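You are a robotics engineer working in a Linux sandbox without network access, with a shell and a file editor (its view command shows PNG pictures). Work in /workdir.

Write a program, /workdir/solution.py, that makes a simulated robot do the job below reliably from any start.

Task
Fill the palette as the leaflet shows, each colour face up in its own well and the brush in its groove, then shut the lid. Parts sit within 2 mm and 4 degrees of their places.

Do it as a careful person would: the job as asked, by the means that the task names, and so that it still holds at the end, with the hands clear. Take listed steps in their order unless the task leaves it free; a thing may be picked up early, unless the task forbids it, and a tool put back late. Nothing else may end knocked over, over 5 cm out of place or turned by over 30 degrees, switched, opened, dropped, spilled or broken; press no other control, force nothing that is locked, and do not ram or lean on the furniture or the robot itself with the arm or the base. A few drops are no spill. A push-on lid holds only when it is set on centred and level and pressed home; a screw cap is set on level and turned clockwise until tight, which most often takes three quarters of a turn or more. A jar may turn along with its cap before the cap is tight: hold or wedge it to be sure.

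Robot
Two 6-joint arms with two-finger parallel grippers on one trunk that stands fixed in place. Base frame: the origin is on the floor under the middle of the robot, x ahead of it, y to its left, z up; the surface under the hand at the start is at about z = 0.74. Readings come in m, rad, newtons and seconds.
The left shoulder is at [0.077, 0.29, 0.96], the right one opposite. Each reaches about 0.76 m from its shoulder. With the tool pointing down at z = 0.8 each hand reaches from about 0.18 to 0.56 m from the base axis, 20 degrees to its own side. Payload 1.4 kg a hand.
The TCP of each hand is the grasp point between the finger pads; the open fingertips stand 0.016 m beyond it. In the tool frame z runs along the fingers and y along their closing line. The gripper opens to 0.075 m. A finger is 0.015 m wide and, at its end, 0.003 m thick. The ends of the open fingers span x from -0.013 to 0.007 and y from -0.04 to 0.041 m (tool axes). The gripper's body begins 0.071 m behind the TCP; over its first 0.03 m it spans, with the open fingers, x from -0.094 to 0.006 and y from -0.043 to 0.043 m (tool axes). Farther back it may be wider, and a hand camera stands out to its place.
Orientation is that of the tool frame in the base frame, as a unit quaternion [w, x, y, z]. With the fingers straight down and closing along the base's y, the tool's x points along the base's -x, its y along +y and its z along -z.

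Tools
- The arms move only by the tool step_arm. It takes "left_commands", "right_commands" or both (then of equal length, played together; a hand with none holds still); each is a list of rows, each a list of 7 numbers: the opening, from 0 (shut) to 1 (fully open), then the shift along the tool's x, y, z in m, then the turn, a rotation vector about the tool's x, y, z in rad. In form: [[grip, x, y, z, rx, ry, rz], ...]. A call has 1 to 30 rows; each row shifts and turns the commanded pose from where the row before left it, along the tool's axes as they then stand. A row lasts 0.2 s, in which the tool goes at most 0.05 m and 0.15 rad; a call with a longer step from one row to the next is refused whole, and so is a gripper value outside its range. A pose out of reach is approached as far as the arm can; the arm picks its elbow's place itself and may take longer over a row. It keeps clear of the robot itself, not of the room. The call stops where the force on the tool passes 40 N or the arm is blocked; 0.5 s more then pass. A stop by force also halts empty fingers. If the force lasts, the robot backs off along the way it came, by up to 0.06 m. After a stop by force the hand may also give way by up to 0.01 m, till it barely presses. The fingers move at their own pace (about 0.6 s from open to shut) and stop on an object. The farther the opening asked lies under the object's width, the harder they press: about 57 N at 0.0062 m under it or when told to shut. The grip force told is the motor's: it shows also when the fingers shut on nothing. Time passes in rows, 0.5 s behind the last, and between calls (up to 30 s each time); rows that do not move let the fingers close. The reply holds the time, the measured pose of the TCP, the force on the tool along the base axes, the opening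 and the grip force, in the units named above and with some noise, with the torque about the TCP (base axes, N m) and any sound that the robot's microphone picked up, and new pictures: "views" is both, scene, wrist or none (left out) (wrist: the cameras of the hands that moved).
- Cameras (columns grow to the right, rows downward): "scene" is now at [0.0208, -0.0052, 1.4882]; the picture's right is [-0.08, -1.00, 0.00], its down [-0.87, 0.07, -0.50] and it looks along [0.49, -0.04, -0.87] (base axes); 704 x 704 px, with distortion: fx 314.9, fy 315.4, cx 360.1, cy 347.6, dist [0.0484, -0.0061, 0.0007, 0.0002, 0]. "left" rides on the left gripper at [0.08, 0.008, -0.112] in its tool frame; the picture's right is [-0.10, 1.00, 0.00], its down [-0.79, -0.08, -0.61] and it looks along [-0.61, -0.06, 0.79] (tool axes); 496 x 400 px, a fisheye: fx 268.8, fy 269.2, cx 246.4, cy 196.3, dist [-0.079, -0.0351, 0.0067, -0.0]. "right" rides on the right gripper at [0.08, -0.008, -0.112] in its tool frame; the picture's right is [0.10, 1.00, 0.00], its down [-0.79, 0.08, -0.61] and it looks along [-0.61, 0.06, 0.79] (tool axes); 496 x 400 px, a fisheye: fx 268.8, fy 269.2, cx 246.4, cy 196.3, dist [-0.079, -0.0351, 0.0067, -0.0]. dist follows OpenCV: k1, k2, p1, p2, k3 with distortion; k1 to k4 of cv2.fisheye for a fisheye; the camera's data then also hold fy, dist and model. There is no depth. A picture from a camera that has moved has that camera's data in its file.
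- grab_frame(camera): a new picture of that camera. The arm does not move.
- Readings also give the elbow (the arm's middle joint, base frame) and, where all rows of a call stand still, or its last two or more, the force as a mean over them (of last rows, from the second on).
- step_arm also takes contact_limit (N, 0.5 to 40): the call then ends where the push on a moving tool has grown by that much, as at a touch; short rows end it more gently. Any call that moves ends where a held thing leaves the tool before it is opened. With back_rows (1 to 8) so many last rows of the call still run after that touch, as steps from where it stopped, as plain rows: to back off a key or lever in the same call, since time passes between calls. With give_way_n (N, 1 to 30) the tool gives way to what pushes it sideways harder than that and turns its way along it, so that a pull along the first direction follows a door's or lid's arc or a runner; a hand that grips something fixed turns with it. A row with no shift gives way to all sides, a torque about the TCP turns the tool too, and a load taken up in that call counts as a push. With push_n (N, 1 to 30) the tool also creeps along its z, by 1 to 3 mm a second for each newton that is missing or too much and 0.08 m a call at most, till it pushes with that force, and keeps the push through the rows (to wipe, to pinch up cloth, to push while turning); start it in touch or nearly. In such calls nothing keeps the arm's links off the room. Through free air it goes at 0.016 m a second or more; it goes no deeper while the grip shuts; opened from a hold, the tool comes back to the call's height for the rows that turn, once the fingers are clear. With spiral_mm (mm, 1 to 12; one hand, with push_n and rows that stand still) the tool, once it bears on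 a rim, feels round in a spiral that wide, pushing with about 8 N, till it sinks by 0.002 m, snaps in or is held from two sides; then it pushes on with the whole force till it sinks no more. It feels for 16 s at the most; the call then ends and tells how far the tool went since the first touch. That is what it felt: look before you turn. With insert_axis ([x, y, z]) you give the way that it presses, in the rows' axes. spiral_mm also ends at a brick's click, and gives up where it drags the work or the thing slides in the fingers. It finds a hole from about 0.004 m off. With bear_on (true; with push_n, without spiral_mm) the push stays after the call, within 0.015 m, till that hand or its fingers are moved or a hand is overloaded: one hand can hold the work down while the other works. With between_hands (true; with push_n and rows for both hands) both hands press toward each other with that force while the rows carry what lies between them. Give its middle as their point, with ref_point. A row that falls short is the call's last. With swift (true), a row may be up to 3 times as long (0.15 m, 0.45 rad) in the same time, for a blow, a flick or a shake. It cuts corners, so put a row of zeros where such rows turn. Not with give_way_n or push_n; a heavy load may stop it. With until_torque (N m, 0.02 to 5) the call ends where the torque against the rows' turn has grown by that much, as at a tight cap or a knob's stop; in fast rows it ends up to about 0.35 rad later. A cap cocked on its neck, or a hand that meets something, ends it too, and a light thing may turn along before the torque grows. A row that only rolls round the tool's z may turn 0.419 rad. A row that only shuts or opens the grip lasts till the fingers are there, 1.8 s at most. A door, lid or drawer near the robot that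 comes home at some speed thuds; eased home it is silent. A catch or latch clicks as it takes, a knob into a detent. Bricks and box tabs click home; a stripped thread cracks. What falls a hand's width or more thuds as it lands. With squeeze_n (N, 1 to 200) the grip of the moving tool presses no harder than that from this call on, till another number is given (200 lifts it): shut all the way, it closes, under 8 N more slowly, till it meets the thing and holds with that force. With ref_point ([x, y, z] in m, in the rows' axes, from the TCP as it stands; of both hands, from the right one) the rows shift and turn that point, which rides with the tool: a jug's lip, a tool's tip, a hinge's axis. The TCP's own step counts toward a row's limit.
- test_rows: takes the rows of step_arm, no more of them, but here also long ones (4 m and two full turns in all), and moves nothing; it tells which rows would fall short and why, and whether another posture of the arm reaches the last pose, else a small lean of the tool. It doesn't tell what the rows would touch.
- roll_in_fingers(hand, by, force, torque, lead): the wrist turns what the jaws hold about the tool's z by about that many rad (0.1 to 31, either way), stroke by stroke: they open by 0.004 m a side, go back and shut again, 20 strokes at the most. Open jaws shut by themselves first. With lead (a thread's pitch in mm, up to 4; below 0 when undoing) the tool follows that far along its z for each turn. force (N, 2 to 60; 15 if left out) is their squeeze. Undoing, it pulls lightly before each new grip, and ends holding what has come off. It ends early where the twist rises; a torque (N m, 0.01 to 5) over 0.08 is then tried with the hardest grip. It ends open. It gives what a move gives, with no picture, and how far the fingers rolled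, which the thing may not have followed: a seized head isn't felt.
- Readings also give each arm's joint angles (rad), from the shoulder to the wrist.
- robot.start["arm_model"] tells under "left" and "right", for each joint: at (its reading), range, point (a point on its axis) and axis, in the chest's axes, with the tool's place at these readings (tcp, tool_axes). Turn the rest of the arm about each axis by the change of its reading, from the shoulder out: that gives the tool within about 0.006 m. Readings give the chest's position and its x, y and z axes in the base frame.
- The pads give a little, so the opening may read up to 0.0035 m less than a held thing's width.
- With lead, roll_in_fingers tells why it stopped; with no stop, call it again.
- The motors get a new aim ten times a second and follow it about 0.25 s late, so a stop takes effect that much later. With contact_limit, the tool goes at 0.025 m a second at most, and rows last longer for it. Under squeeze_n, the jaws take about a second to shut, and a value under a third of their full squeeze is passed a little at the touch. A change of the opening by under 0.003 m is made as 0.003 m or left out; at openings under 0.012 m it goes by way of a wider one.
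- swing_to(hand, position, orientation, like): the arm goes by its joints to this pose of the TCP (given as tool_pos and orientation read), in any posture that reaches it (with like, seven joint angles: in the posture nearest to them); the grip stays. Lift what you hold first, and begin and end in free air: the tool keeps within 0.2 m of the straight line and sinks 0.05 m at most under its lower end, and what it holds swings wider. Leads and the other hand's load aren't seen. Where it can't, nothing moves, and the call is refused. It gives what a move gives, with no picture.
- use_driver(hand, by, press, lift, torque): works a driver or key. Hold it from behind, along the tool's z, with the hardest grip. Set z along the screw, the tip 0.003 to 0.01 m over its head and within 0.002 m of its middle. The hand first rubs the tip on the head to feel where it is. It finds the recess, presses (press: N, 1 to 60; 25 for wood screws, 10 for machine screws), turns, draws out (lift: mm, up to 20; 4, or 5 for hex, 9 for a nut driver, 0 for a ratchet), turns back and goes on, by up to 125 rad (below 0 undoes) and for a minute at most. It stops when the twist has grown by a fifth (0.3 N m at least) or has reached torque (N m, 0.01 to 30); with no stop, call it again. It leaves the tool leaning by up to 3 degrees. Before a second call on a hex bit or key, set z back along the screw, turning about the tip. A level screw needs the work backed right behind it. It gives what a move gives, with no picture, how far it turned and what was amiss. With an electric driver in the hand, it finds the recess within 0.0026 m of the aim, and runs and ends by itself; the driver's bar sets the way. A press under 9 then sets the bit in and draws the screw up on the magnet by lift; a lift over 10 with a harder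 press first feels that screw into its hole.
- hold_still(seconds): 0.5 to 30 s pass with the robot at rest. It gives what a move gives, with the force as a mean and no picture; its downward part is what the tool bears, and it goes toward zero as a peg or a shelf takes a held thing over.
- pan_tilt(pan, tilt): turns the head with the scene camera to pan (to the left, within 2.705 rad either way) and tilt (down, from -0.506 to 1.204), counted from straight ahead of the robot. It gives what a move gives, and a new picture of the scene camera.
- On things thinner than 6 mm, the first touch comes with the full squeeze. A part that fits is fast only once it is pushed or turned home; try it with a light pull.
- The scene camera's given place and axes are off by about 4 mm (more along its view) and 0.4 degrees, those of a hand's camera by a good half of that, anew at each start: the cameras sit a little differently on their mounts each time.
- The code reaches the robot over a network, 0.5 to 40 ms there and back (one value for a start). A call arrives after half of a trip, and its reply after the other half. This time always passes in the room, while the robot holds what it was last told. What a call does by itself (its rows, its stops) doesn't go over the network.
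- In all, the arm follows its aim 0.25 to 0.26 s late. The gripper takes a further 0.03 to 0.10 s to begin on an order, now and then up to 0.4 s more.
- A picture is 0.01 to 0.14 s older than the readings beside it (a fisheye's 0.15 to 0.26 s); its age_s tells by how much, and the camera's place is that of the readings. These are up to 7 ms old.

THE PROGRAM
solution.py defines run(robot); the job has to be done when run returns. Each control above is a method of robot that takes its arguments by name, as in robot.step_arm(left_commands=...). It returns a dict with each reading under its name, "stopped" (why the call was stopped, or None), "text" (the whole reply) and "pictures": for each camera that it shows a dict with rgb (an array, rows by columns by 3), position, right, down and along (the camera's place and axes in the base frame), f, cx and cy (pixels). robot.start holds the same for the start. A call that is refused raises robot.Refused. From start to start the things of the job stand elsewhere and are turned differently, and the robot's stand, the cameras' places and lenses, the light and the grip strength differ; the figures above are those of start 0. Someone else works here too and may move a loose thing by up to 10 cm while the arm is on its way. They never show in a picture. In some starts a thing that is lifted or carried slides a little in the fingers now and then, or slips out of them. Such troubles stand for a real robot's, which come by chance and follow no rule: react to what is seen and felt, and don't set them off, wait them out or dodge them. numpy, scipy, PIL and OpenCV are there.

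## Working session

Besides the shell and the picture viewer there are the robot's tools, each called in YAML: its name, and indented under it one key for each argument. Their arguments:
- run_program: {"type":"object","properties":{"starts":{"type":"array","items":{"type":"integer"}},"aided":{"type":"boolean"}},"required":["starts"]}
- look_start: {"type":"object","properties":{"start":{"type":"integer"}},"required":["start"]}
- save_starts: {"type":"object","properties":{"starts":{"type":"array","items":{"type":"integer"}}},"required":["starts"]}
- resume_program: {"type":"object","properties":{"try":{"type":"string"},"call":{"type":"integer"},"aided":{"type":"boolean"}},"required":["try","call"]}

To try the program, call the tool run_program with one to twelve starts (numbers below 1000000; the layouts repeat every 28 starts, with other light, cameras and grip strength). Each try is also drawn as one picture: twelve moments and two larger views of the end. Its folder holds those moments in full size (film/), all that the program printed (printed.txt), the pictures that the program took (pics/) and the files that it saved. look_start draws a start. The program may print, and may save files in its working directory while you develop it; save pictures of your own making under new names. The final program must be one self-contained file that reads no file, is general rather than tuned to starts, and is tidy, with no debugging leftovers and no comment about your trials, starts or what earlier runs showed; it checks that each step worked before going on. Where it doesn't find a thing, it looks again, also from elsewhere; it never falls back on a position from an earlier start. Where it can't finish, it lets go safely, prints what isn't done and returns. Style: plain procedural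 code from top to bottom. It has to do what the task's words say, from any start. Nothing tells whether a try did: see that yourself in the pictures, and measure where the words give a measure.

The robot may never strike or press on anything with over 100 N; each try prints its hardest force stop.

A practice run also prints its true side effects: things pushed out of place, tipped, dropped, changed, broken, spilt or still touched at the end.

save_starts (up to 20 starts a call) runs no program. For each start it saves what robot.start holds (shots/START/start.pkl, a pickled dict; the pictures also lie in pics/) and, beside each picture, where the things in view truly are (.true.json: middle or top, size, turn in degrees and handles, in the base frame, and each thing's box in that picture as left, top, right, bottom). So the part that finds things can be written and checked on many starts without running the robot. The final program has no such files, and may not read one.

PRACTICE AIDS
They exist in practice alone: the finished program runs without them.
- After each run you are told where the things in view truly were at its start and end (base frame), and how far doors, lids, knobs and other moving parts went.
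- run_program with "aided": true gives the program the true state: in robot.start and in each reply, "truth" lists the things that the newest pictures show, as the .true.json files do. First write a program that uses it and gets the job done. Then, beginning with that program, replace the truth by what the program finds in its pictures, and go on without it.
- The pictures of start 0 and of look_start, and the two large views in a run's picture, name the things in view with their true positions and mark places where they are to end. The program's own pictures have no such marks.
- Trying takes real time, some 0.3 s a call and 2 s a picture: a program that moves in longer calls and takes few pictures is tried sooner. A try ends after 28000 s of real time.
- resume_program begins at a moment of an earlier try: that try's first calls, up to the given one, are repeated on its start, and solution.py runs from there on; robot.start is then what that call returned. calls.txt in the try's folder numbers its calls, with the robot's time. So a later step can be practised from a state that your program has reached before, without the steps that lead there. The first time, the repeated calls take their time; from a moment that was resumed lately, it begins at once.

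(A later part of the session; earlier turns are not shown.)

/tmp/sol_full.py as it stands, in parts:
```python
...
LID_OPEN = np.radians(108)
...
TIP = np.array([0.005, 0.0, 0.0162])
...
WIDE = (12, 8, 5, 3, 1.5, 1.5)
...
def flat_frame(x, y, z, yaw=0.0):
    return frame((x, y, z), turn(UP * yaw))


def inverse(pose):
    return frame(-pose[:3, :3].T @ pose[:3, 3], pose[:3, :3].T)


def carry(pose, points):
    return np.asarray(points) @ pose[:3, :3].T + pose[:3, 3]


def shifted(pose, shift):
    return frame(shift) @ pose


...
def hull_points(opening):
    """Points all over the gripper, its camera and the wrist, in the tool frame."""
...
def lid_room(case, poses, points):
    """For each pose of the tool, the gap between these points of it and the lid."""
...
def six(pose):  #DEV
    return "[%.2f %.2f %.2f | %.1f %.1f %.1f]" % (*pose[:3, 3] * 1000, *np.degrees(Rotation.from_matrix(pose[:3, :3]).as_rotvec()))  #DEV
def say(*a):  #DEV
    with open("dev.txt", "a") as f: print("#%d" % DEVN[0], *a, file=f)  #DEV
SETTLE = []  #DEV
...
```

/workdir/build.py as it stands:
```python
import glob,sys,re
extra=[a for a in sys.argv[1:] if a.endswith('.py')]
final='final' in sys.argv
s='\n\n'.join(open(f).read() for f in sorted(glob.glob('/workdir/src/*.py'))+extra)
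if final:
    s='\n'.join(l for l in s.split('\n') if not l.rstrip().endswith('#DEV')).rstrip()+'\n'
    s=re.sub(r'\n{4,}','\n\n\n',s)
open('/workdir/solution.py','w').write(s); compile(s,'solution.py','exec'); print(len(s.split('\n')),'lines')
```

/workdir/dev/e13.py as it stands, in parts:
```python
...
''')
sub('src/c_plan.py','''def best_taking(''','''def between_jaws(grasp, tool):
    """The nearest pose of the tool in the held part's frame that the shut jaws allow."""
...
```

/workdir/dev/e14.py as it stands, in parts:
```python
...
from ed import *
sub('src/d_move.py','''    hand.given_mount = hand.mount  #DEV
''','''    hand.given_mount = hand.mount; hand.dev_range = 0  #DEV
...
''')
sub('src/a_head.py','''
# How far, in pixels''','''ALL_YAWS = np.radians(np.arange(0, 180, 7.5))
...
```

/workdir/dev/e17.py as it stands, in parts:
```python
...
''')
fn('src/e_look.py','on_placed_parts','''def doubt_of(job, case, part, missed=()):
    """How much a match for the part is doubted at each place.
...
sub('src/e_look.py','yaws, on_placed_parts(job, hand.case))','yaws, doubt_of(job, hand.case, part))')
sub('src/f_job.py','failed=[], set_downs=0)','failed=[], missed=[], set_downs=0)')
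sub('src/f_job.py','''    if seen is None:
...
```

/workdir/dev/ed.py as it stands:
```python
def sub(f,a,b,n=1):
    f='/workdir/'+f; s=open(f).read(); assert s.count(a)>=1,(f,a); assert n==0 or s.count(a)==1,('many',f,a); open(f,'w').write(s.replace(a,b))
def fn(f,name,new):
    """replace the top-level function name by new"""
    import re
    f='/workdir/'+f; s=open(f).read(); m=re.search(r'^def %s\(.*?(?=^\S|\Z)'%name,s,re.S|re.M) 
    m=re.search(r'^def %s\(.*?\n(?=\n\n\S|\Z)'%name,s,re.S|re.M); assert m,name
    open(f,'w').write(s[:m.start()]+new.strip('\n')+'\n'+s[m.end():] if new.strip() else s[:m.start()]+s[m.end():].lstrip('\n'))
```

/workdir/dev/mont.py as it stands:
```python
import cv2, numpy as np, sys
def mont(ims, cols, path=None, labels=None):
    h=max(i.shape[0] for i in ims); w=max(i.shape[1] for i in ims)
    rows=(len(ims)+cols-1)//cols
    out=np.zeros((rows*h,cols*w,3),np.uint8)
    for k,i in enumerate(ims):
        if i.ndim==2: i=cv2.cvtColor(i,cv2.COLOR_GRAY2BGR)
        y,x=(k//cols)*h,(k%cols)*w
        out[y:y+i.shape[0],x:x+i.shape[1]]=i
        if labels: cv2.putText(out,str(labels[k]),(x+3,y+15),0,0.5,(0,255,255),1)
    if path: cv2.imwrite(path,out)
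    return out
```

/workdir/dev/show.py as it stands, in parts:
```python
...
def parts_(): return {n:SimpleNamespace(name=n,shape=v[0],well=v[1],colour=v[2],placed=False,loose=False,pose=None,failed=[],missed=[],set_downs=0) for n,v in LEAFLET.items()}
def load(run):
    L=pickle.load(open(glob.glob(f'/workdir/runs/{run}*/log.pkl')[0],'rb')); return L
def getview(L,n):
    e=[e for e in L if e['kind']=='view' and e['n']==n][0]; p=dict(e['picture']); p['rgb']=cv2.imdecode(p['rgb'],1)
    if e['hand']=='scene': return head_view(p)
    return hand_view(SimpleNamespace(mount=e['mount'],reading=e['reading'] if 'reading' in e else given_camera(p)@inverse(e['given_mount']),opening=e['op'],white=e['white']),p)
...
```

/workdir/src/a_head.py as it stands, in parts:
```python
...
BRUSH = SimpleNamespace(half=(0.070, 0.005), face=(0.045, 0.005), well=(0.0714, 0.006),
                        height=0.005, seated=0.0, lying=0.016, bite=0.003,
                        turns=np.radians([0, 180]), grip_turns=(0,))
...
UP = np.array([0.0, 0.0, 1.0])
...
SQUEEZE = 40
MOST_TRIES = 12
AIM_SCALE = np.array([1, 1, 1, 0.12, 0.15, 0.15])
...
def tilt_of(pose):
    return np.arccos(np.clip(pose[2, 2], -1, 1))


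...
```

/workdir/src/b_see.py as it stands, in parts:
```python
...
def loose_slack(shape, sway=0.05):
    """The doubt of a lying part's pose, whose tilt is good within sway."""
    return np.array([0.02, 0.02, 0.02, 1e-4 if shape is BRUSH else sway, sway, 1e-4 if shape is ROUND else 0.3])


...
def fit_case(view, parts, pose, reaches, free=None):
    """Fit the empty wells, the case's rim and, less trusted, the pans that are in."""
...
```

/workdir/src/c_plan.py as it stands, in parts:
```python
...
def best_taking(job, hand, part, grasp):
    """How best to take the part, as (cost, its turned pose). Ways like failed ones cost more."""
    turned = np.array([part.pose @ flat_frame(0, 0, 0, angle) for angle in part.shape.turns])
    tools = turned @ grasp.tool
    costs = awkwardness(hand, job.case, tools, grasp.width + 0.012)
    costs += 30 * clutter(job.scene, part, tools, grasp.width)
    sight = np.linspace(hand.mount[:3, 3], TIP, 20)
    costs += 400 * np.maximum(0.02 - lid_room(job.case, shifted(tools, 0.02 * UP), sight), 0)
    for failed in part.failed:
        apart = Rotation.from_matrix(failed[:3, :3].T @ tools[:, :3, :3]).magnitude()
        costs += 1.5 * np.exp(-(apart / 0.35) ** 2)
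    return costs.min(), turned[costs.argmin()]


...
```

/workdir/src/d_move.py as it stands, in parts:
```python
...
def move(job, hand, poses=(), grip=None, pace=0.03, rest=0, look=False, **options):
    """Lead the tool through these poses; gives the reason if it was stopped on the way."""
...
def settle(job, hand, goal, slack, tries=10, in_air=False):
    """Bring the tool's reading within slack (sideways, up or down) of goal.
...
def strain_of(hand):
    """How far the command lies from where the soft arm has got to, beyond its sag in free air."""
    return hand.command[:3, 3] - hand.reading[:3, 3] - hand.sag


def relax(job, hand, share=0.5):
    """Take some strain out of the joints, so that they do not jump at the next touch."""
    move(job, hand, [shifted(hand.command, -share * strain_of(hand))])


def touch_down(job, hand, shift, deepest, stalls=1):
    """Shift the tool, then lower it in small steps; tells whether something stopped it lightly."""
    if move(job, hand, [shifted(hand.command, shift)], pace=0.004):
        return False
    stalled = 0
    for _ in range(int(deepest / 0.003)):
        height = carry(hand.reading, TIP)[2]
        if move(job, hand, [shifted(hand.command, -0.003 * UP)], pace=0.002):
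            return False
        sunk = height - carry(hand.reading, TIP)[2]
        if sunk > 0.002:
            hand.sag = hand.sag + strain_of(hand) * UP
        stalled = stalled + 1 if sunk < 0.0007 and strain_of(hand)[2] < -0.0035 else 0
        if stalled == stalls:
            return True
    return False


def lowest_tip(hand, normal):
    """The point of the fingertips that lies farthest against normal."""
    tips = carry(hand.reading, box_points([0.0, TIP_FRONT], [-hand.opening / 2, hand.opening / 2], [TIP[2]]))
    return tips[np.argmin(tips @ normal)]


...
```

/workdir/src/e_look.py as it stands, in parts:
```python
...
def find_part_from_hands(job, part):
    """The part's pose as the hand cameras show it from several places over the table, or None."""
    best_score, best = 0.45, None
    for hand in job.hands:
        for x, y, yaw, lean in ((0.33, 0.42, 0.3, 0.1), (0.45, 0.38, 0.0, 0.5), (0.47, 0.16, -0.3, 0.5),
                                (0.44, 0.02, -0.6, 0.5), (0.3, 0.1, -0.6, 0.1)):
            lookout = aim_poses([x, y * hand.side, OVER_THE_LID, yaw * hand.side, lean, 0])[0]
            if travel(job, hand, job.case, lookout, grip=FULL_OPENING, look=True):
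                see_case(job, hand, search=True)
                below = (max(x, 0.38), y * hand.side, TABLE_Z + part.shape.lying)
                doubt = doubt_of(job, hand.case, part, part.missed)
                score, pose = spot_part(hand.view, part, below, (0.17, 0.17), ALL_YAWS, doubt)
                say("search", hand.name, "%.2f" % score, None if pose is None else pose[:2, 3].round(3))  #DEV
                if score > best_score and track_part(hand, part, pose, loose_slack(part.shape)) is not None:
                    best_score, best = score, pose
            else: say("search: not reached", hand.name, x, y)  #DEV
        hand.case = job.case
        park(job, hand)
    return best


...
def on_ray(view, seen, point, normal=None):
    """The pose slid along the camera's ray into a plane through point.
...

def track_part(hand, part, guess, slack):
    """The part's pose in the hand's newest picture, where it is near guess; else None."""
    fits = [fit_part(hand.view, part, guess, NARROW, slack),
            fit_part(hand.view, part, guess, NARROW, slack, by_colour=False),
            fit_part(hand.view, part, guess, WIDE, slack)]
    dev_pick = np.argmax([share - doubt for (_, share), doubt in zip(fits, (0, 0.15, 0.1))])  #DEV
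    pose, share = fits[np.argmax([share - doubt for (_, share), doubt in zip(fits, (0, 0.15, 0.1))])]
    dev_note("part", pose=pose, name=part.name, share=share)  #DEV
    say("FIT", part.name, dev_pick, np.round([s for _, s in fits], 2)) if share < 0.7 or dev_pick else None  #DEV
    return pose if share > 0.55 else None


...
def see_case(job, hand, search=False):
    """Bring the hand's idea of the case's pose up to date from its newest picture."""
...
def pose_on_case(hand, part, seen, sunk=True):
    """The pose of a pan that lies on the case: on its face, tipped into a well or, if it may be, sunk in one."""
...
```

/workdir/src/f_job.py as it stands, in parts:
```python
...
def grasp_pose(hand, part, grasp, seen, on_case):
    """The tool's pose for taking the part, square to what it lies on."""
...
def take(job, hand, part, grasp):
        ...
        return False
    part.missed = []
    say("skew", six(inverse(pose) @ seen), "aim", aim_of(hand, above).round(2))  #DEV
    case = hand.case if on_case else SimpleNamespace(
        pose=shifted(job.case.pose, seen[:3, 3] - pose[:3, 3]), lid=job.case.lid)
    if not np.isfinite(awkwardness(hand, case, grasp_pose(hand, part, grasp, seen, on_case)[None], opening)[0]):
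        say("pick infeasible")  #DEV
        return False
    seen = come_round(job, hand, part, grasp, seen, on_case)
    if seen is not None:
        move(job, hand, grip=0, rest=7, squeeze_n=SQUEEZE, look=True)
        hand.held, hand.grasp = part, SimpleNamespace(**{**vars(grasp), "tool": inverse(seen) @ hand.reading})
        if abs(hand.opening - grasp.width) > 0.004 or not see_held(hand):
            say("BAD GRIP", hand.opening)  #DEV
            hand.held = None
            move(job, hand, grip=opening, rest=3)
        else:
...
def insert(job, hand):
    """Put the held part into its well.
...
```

```bash
cd /workdir && python - <<'E'
import sys; sys.path.insert(0,'dev')
from show import *
L=load('027_start180'); P=parts_()
for n in ('purple','red','orange','pink'): P[n].placed=True
def truth_at(n):
    i=[k for k,e in enumerate(L) if e['kind']=='view' and e['n']==n][0]
    t=[e['truth'] for e in L[:i] if e['kind']=='call' and e['truth']][-1]; return t['things'] if isinstance(t,dict) else t
for n in (75,76,98,99,100):
    T=truth_at(n); c=[x for x in T if x['name']=='palette case'][0]; C=flat_frame(*c['centre'][:2],0.751,np.radians(c['yaw']))
    pan=min([x for x in T if x['name'].endswith('pan')],key=lambda x:np.hypot(x['centre'][0]-0.5,x['centre'][1]-0.134))
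    v=getview(L,n); f=[e for e in L if e['kind']=='part' and e['n']==n][0]['pose']
    guess=shifted(C,f[:3,3]-np.r_[pan['centre'][:2],0.7515])
    pose,share=fit_case(v,list(P.values()),guess,WIDE)
    case=SimpleNamespace(pose=pose,lid=LID_OPEN); H=hull_points(v.opening)
    r=[lid_room(case,v.tool[None],h[None])[0] for h in H]
    print(n,'share %.2f'%share,six(inverse(guess)@pose),'room guess %.1f fit %.1f'%(lid_room(SimpleNamespace(pose=guess,lid=LID_OPEN),v.tool[None],H)[0]*1000,min(r)*1000),H[np.argmin(r)].round(3),'pan in case',carry(inverse(C),pan['centre']).round(3), 'lowest other', (carry(v.tool,H[H[:,2]<-0.06])[:,2].min()-f[2,3]).round(3), 'cam', v.camera[:3,3].round(3))
    if n==75: print([ (x['name'],x.get('centre'),x.get('size'),x.get('yaw')) for x in T if not x['name'].endswith('pan')])
i=[k for k,e in enumerate(L) if e['kind']=='view' and e['n']==98][0]
for e in L[i:i+9]:
    if e['kind']=='call': print(e['t'],carry(e['read'],TIP).round(4),((e['cmd']-e['read'])[:3,3]*1000).round(1),e['F'])
E
python dev/show.py 027_start180 "[74,76]" 2 None plain
```

```text
75 share 0.98 [-3.19 -0.47 -0.38 | 1.5 -1.9 -1.5] room guess 44.6 fit 45.6 [-0.051 -0.038 -0.034] pan in case [-0.056  0.147 -0.003] lowest other 0.073 cam [0.553 0.29  0.847]
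[('palette case', [0.479, -0.015, 0.745], [0.232, 0.12, 0.011], -27.0), ('double-ended brush', [0.434, -0.262, 0.756], [0.14, 0.01, 0.01], -90.0), ('pressed pan tray', [0.463, 0.21, 0.745], [0.21, 0.15, 0.011], -92.0), ('palette lid', [0.521, 0.067, 0.81], None, None), ('palette leaflet', [0.779, 0.283, 0.873], [0.42, 0.193, 0.265], -84.0), ('face cloth', [0.496, 0.466, 0.758], None, None)]
76 share 0.92 [-2.82 -0.47 0.01 | 1.5 -2.0 -1.7] room guess 18.1 fit 19.0 [-0.094 -0.046 -0.068] pan in case [-0.056  0.147 -0.003] lowest other 0.032 cam [0.547 0.267 0.808]
98 share 0.91 [-2.40 -0.04 -0.16 | 1.0 -2.1 -1.6] room guess 19.7 fit 20.8 [-0.094 -0.046 -0.068] pan in case [-0.056  0.147 -0.003] lowest other 0.031 cam [0.548 0.267 0.807]
99 share 0.88 [-2.90 2.58 0.58 | 1.1 -2.1 -2.1] room guess 14.7 fit 12.6 [-0.094 -0.046 -0.068] pan in case [-0.056  0.147 -0.003] lowest other 0.025 cam [0.551 0.265 0.8  ]
100 share 0.91 [-1.66 -0.89 -0.76 | 1.5 -2.1 -0.5] room guess 24.8 fit 28.3 [-0.094 -0.046 -0.068] pan in case [-0.056  0.147 -0.003] lowest other 0.027 cam [0.553 0.281 0.803]
566.3 [0.497  0.1335 0.7489] [-2.3 -2.5 -3.6] [2.8 0.3 2.8]
567.4 [0.4974 0.1331 0.7492] [-2.7 -2.2 -6.9] [8.3 0.9 1.8]
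568.3 [0.4967 0.1332 0.7488] [-2.1 -2.3 -6.5] [1.3 0.8 2.2]
569.1 [0.4986 0.1323 0.7545] [-0.8 -2.3 -1.2] [-1.8 -0.4  1.1]
570.1 [0.4962 0.1421 0.7486] [2.7 0.1 2.8] [-8.3 -0.6  1.6]
```

View /workdir/view/a.png

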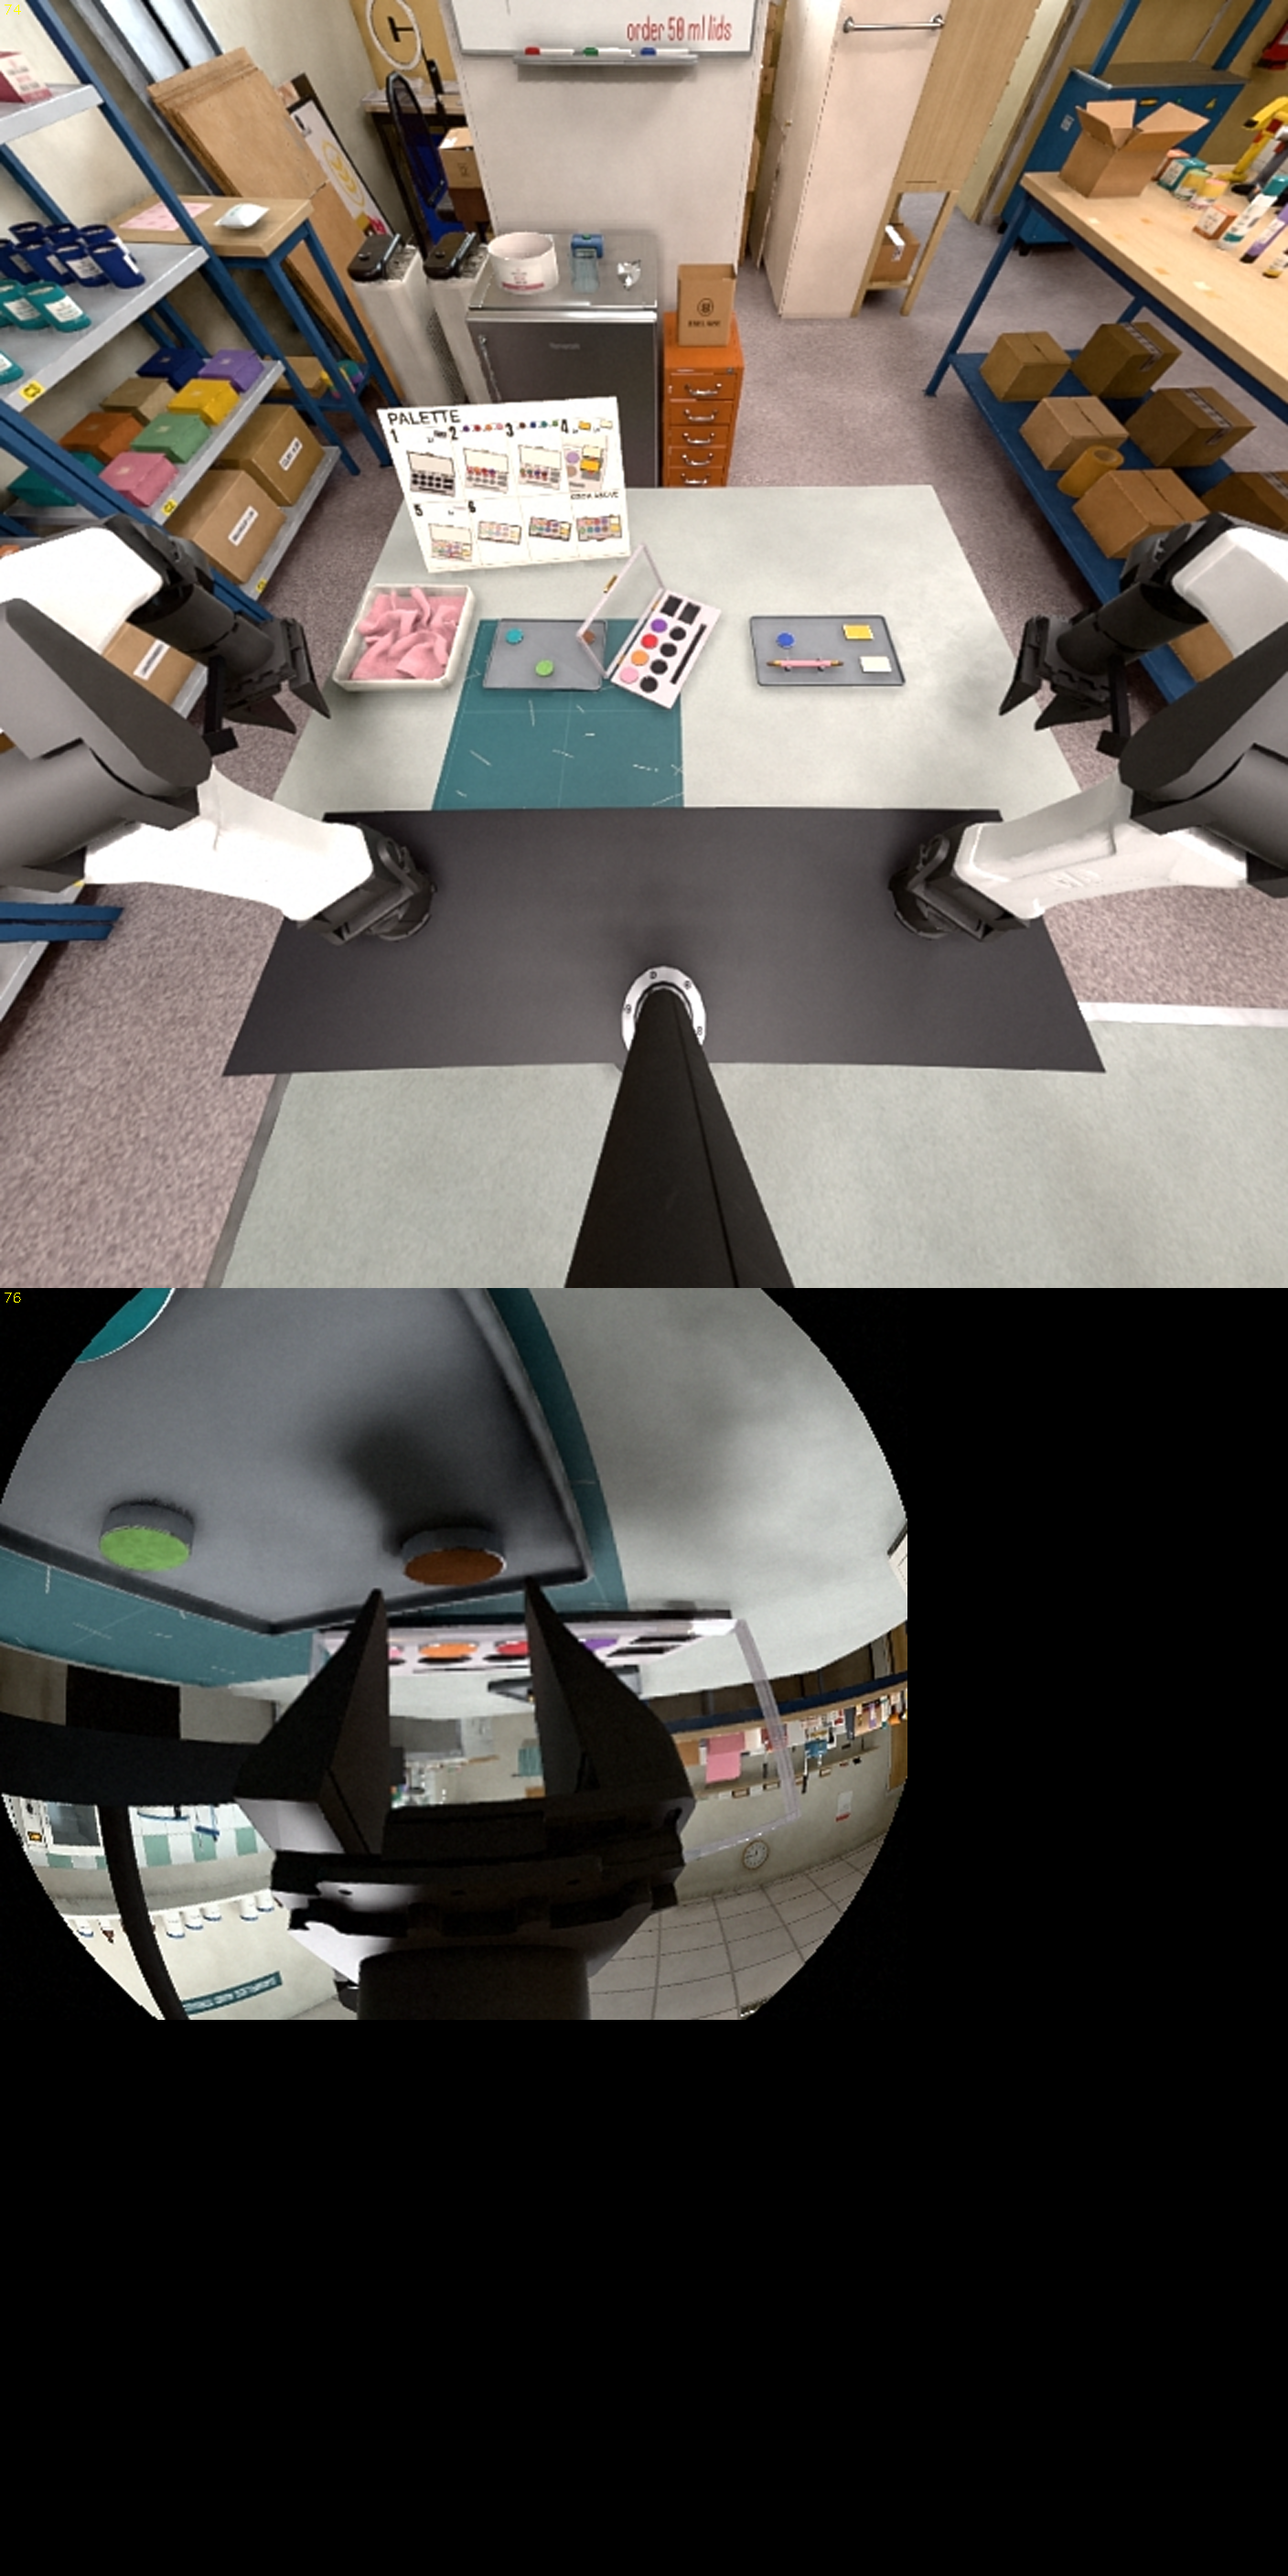

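```bash
cd /workdir && cat > dev/e18.py <<'E'
import sys; sys.path.insert(0,'dev')
from ed import *
fn('src/f_job.py','come_round','''def feel_face(job, hand, part, grasp, seen):
    """Touch the ground beside the pan, which tells its height better than the camera does.

    Gives a point on its face and its normal, or None. A finger that stops high may stand
    on a tray's rim, so the jaws are then narrowed for a second, firmer touch.
    """
    pose = grasp_pose(hand, part, grasp, seen, False)
    normal = seen[:3, 2] if tilt_of(seen) < 0.13 else UP
    for stalls, highest in ((1, 0.003), (2, 0.005)):
        beside = pose[:3, 3] - hand.reading[:3, 3]
        if not touch_down(job, hand, beside * [0.7, 0.7, 1 / stalls] - 0.005 * UP * (stalls == 1), 0.02, stalls):
            say("NO TOUCH")  #DEV
            return None
        face = lowest_tip(hand, normal) + normal * (part.shape.height + 0.0004)
        if (face - seen[:3, 3]) @ normal < highest:
            return face, normal
        say("STOPPED HIGH %.1f" % ((face - seen[:3, 3]) @ normal * 1000), hand.force, (strain_of(hand) * 1000).round(1))  #DEV
        relax(job, hand, 1.0)
        if stalls == 2 or settle(job, hand, shifted(pose, 0.007 * UP), (0.001, 0.002), in_air=True):
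            return None
        move(job, hand, grip=grasp.width + 0.005, rest=3)
    return None


def come_round(job, hand, part, grasp, seen, on_case):
    """Bring the open fingers round the part; gives its pose, or None if that fails."""
    def goal():
        return grasp_pose(hand, part, grasp, seen, on_case)

    def look_again(point=None, normal=None):
        move(job, hand, look=True)
        now = track_part(hand, part, seen, loose_slack(part.shape))
        if now is None or part.shape is BRUSH:
            return now
        if on_case:
            return pose_on_case(hand, part, now) if see_case(job, hand) else None
        return now if point is None else on_ray(hand.view, now, point, normal)

    if settle(job, hand, shifted(goal(), 0.011 * UP), (0.002, 0.002), in_air=True):
        return None
    seen = look_again()
    if seen is not None and part.shape is not BRUSH and not on_case:
        face = feel_face(job, hand, part, grasp, seen)
        if face is None:
            return None
        dev_before = seen  #DEV
        seen = look_again(*face)
        say("touch", None if seen is None else six(inverse(dev_before) @ seen), "F", hand.force[2], "cmd", ((hand.command - hand.reading)[:3, 3] * 1000).round(1))  #DEV
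        relax(job, hand, 1.0)
    for _ in range(3):
        if seen is None or settle(job, hand, goal(), (0.0012, 0.0009)):
            return None
        seen = look_again(seen[:3, 3])
        if seen is not None:
            miss = (carry(hand.reading, TIP) - carry(goal(), TIP)) @ seen[:3, :3]
            say("round", (miss * 1000).round(1), SETTLE[-2:])  #DEV
            if np.hypot(*miss[:2]) < 0.002 and abs(miss[2]) < 0.0013:
                return seen
    return None
''')
fn('src/f_job.py','feel_face','''def feel_face(job, hand, part, grasp, seen):
    """Touch the ground beside the pan, which tells its height better than the camera does.

    Gives a point on its face and its normal, or None. A finger that stops high may stand
    on a tray's rim, so the jaws are then narrowed for a second, firmer touch.
    """
    pose = grasp_pose(hand, part, grasp, seen, False)
    normal = seen[:3, 2] if tilt_of(seen) < 0.13 else UP
    for again in (False, True):
        if again:
            relax(job, hand, 1.0)
            settle(job, hand, shifted(pose, 0.007 * UP), (0.001, 0.002), in_air=True)
            move(job, hand, grip=grasp.width + 0.005, rest=3)
        beside = pose[:3, 3] - hand.reading[:3, 3]
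        if not touch_down(job, hand, beside * [0.7, 0.7, 1] - 0.005 * UP, 0.02, stalls=1 + again):
            say("NO TOUCH")  #DEV
            return None
        face = lowest_tip(hand, normal) + normal * (part.shape.height + 0.0004)
        if (face - seen[:3, 3]) @ normal < (0.005 if again else 0.003):
            return face, normal
        say("STOPPED HIGH %.1f" % ((face - seen[:3, 3]) @ normal * 1000), hand.force, (strain_of(hand) * 1000).round(1))  #DEV
    return None
''')
sub('src/d_move.py','''        if stalled == stalls:
''','''        if stalled == stalls or strain_of(hand)[2] < -0.014:
''')
sub('src/c_plan.py','costs += 1.5 * np.exp(-(apart / 0.35) ** 2)','costs += (1.5 + 0.4 * costs) * np.exp(-(apart / 0.35) ** 2)')
sub('src/a_head.py','MOST_TRIES = 12','MOST_TRIES = 20')
sub('src/e_look.py','def track_part(hand, part, guess, slack):','def track_part(hand, part, guess, slack, least=0.55):')
sub('src/e_look.py','return pose if share > 0.55 else None','return pose if share > least else None')
sub('src/e_look.py','track_part(hand, part, pose, loose_slack(part.shape)) is not None:','track_part(hand, part, pose, loose_slack(part.shape), 0.65) is not None:')
E
python dev/e18.py && python build.py && grep -h -A1 "search \(left\|right\) 0.[6-9]" runs/02[67]*/dev.txt | grep FIT | sort | uniq | head -20; grep -n "cmd" runs/027*/dev.txt | sed 's/.*cmd//; s/[][]//g' | awk '{print $3}' | sort -n | awk '{a[NR]=$1} END{for(p=0;p<=100;p+=10) printf "%s ", a[int(1+(NR-1)*p/100)]; print NR}'
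```

```text
1838 lines
#150 FIT cream 0 [0.49 0.36 0.41]
#151 FIT cream 0 [0.59 0.59 0.57]
#166 FIT cream 0 [0.48 0.36 0.42]
#167 FIT cream 0 [0.49 0.47 0.47]
#19 FIT cream 0 [0.32 0.46 0.4 ]
#19 FIT cream 1 [0.23 0.58 0.48]
#190 FIT cream 0 [0.44 0.35 0.33]
#191 FIT cream 0 [0.49 0.5  0.49]
#20 FIT cream 0 [0.31 0.29 0.28]
#20 FIT cream 0 [0.41 0.29 0.41]
#23 FIT cream 1 [0.62 0.81 0.59]
-27.8 -10.6 -9.9 -9.5 -9. -8.4 -8. -7.6 -7.3 -6.7 -3. 160
```

```bash
cd /workdir && python - <<'E'
import sys; sys.path.insert(0,'dev')
from ed import *
sub('src/f_job.py','''            settle(job, hand, shifted(pose, 0.007 * UP), (0.001, 0.002), in_air=True)
''','''            if settle(job, hand, shifted(pose, 0.007 * UP), (0.001, 0.002), in_air=True):
                return None
''')
E
python build.py && python -m py_compile solution.py && cat dev/sum.sh
```

```text
1839 lines
#!/bin/bash
# usage: sum.sh RUNNO : one-screen summary of the irregular events
for d in runs/$1_start*; do
  echo "--- $d goes $(grep -c ' == ' $d/dev.txt) stops $(grep -c 'stop \[' $d/dev.txt) pushes $(grep -c ' push ' $d/dev.txt) $(cat $d/printed.txt | head -3 | cut -c1-150)"
  grep -E "infeas|NO |BAD|SLIP|STOP|no plan|  ! |PULL|NOT" $d/dev.txt | grep -v "heard: click" | cut -c1-140
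  grep "seated?" $d/dev.txt | grep -vE "TRUTH \[[^]]* -1\.\] tilt 0|brush.*TRUTH \[[^]]* -?0\.\]" | cut -c1-170
done
```

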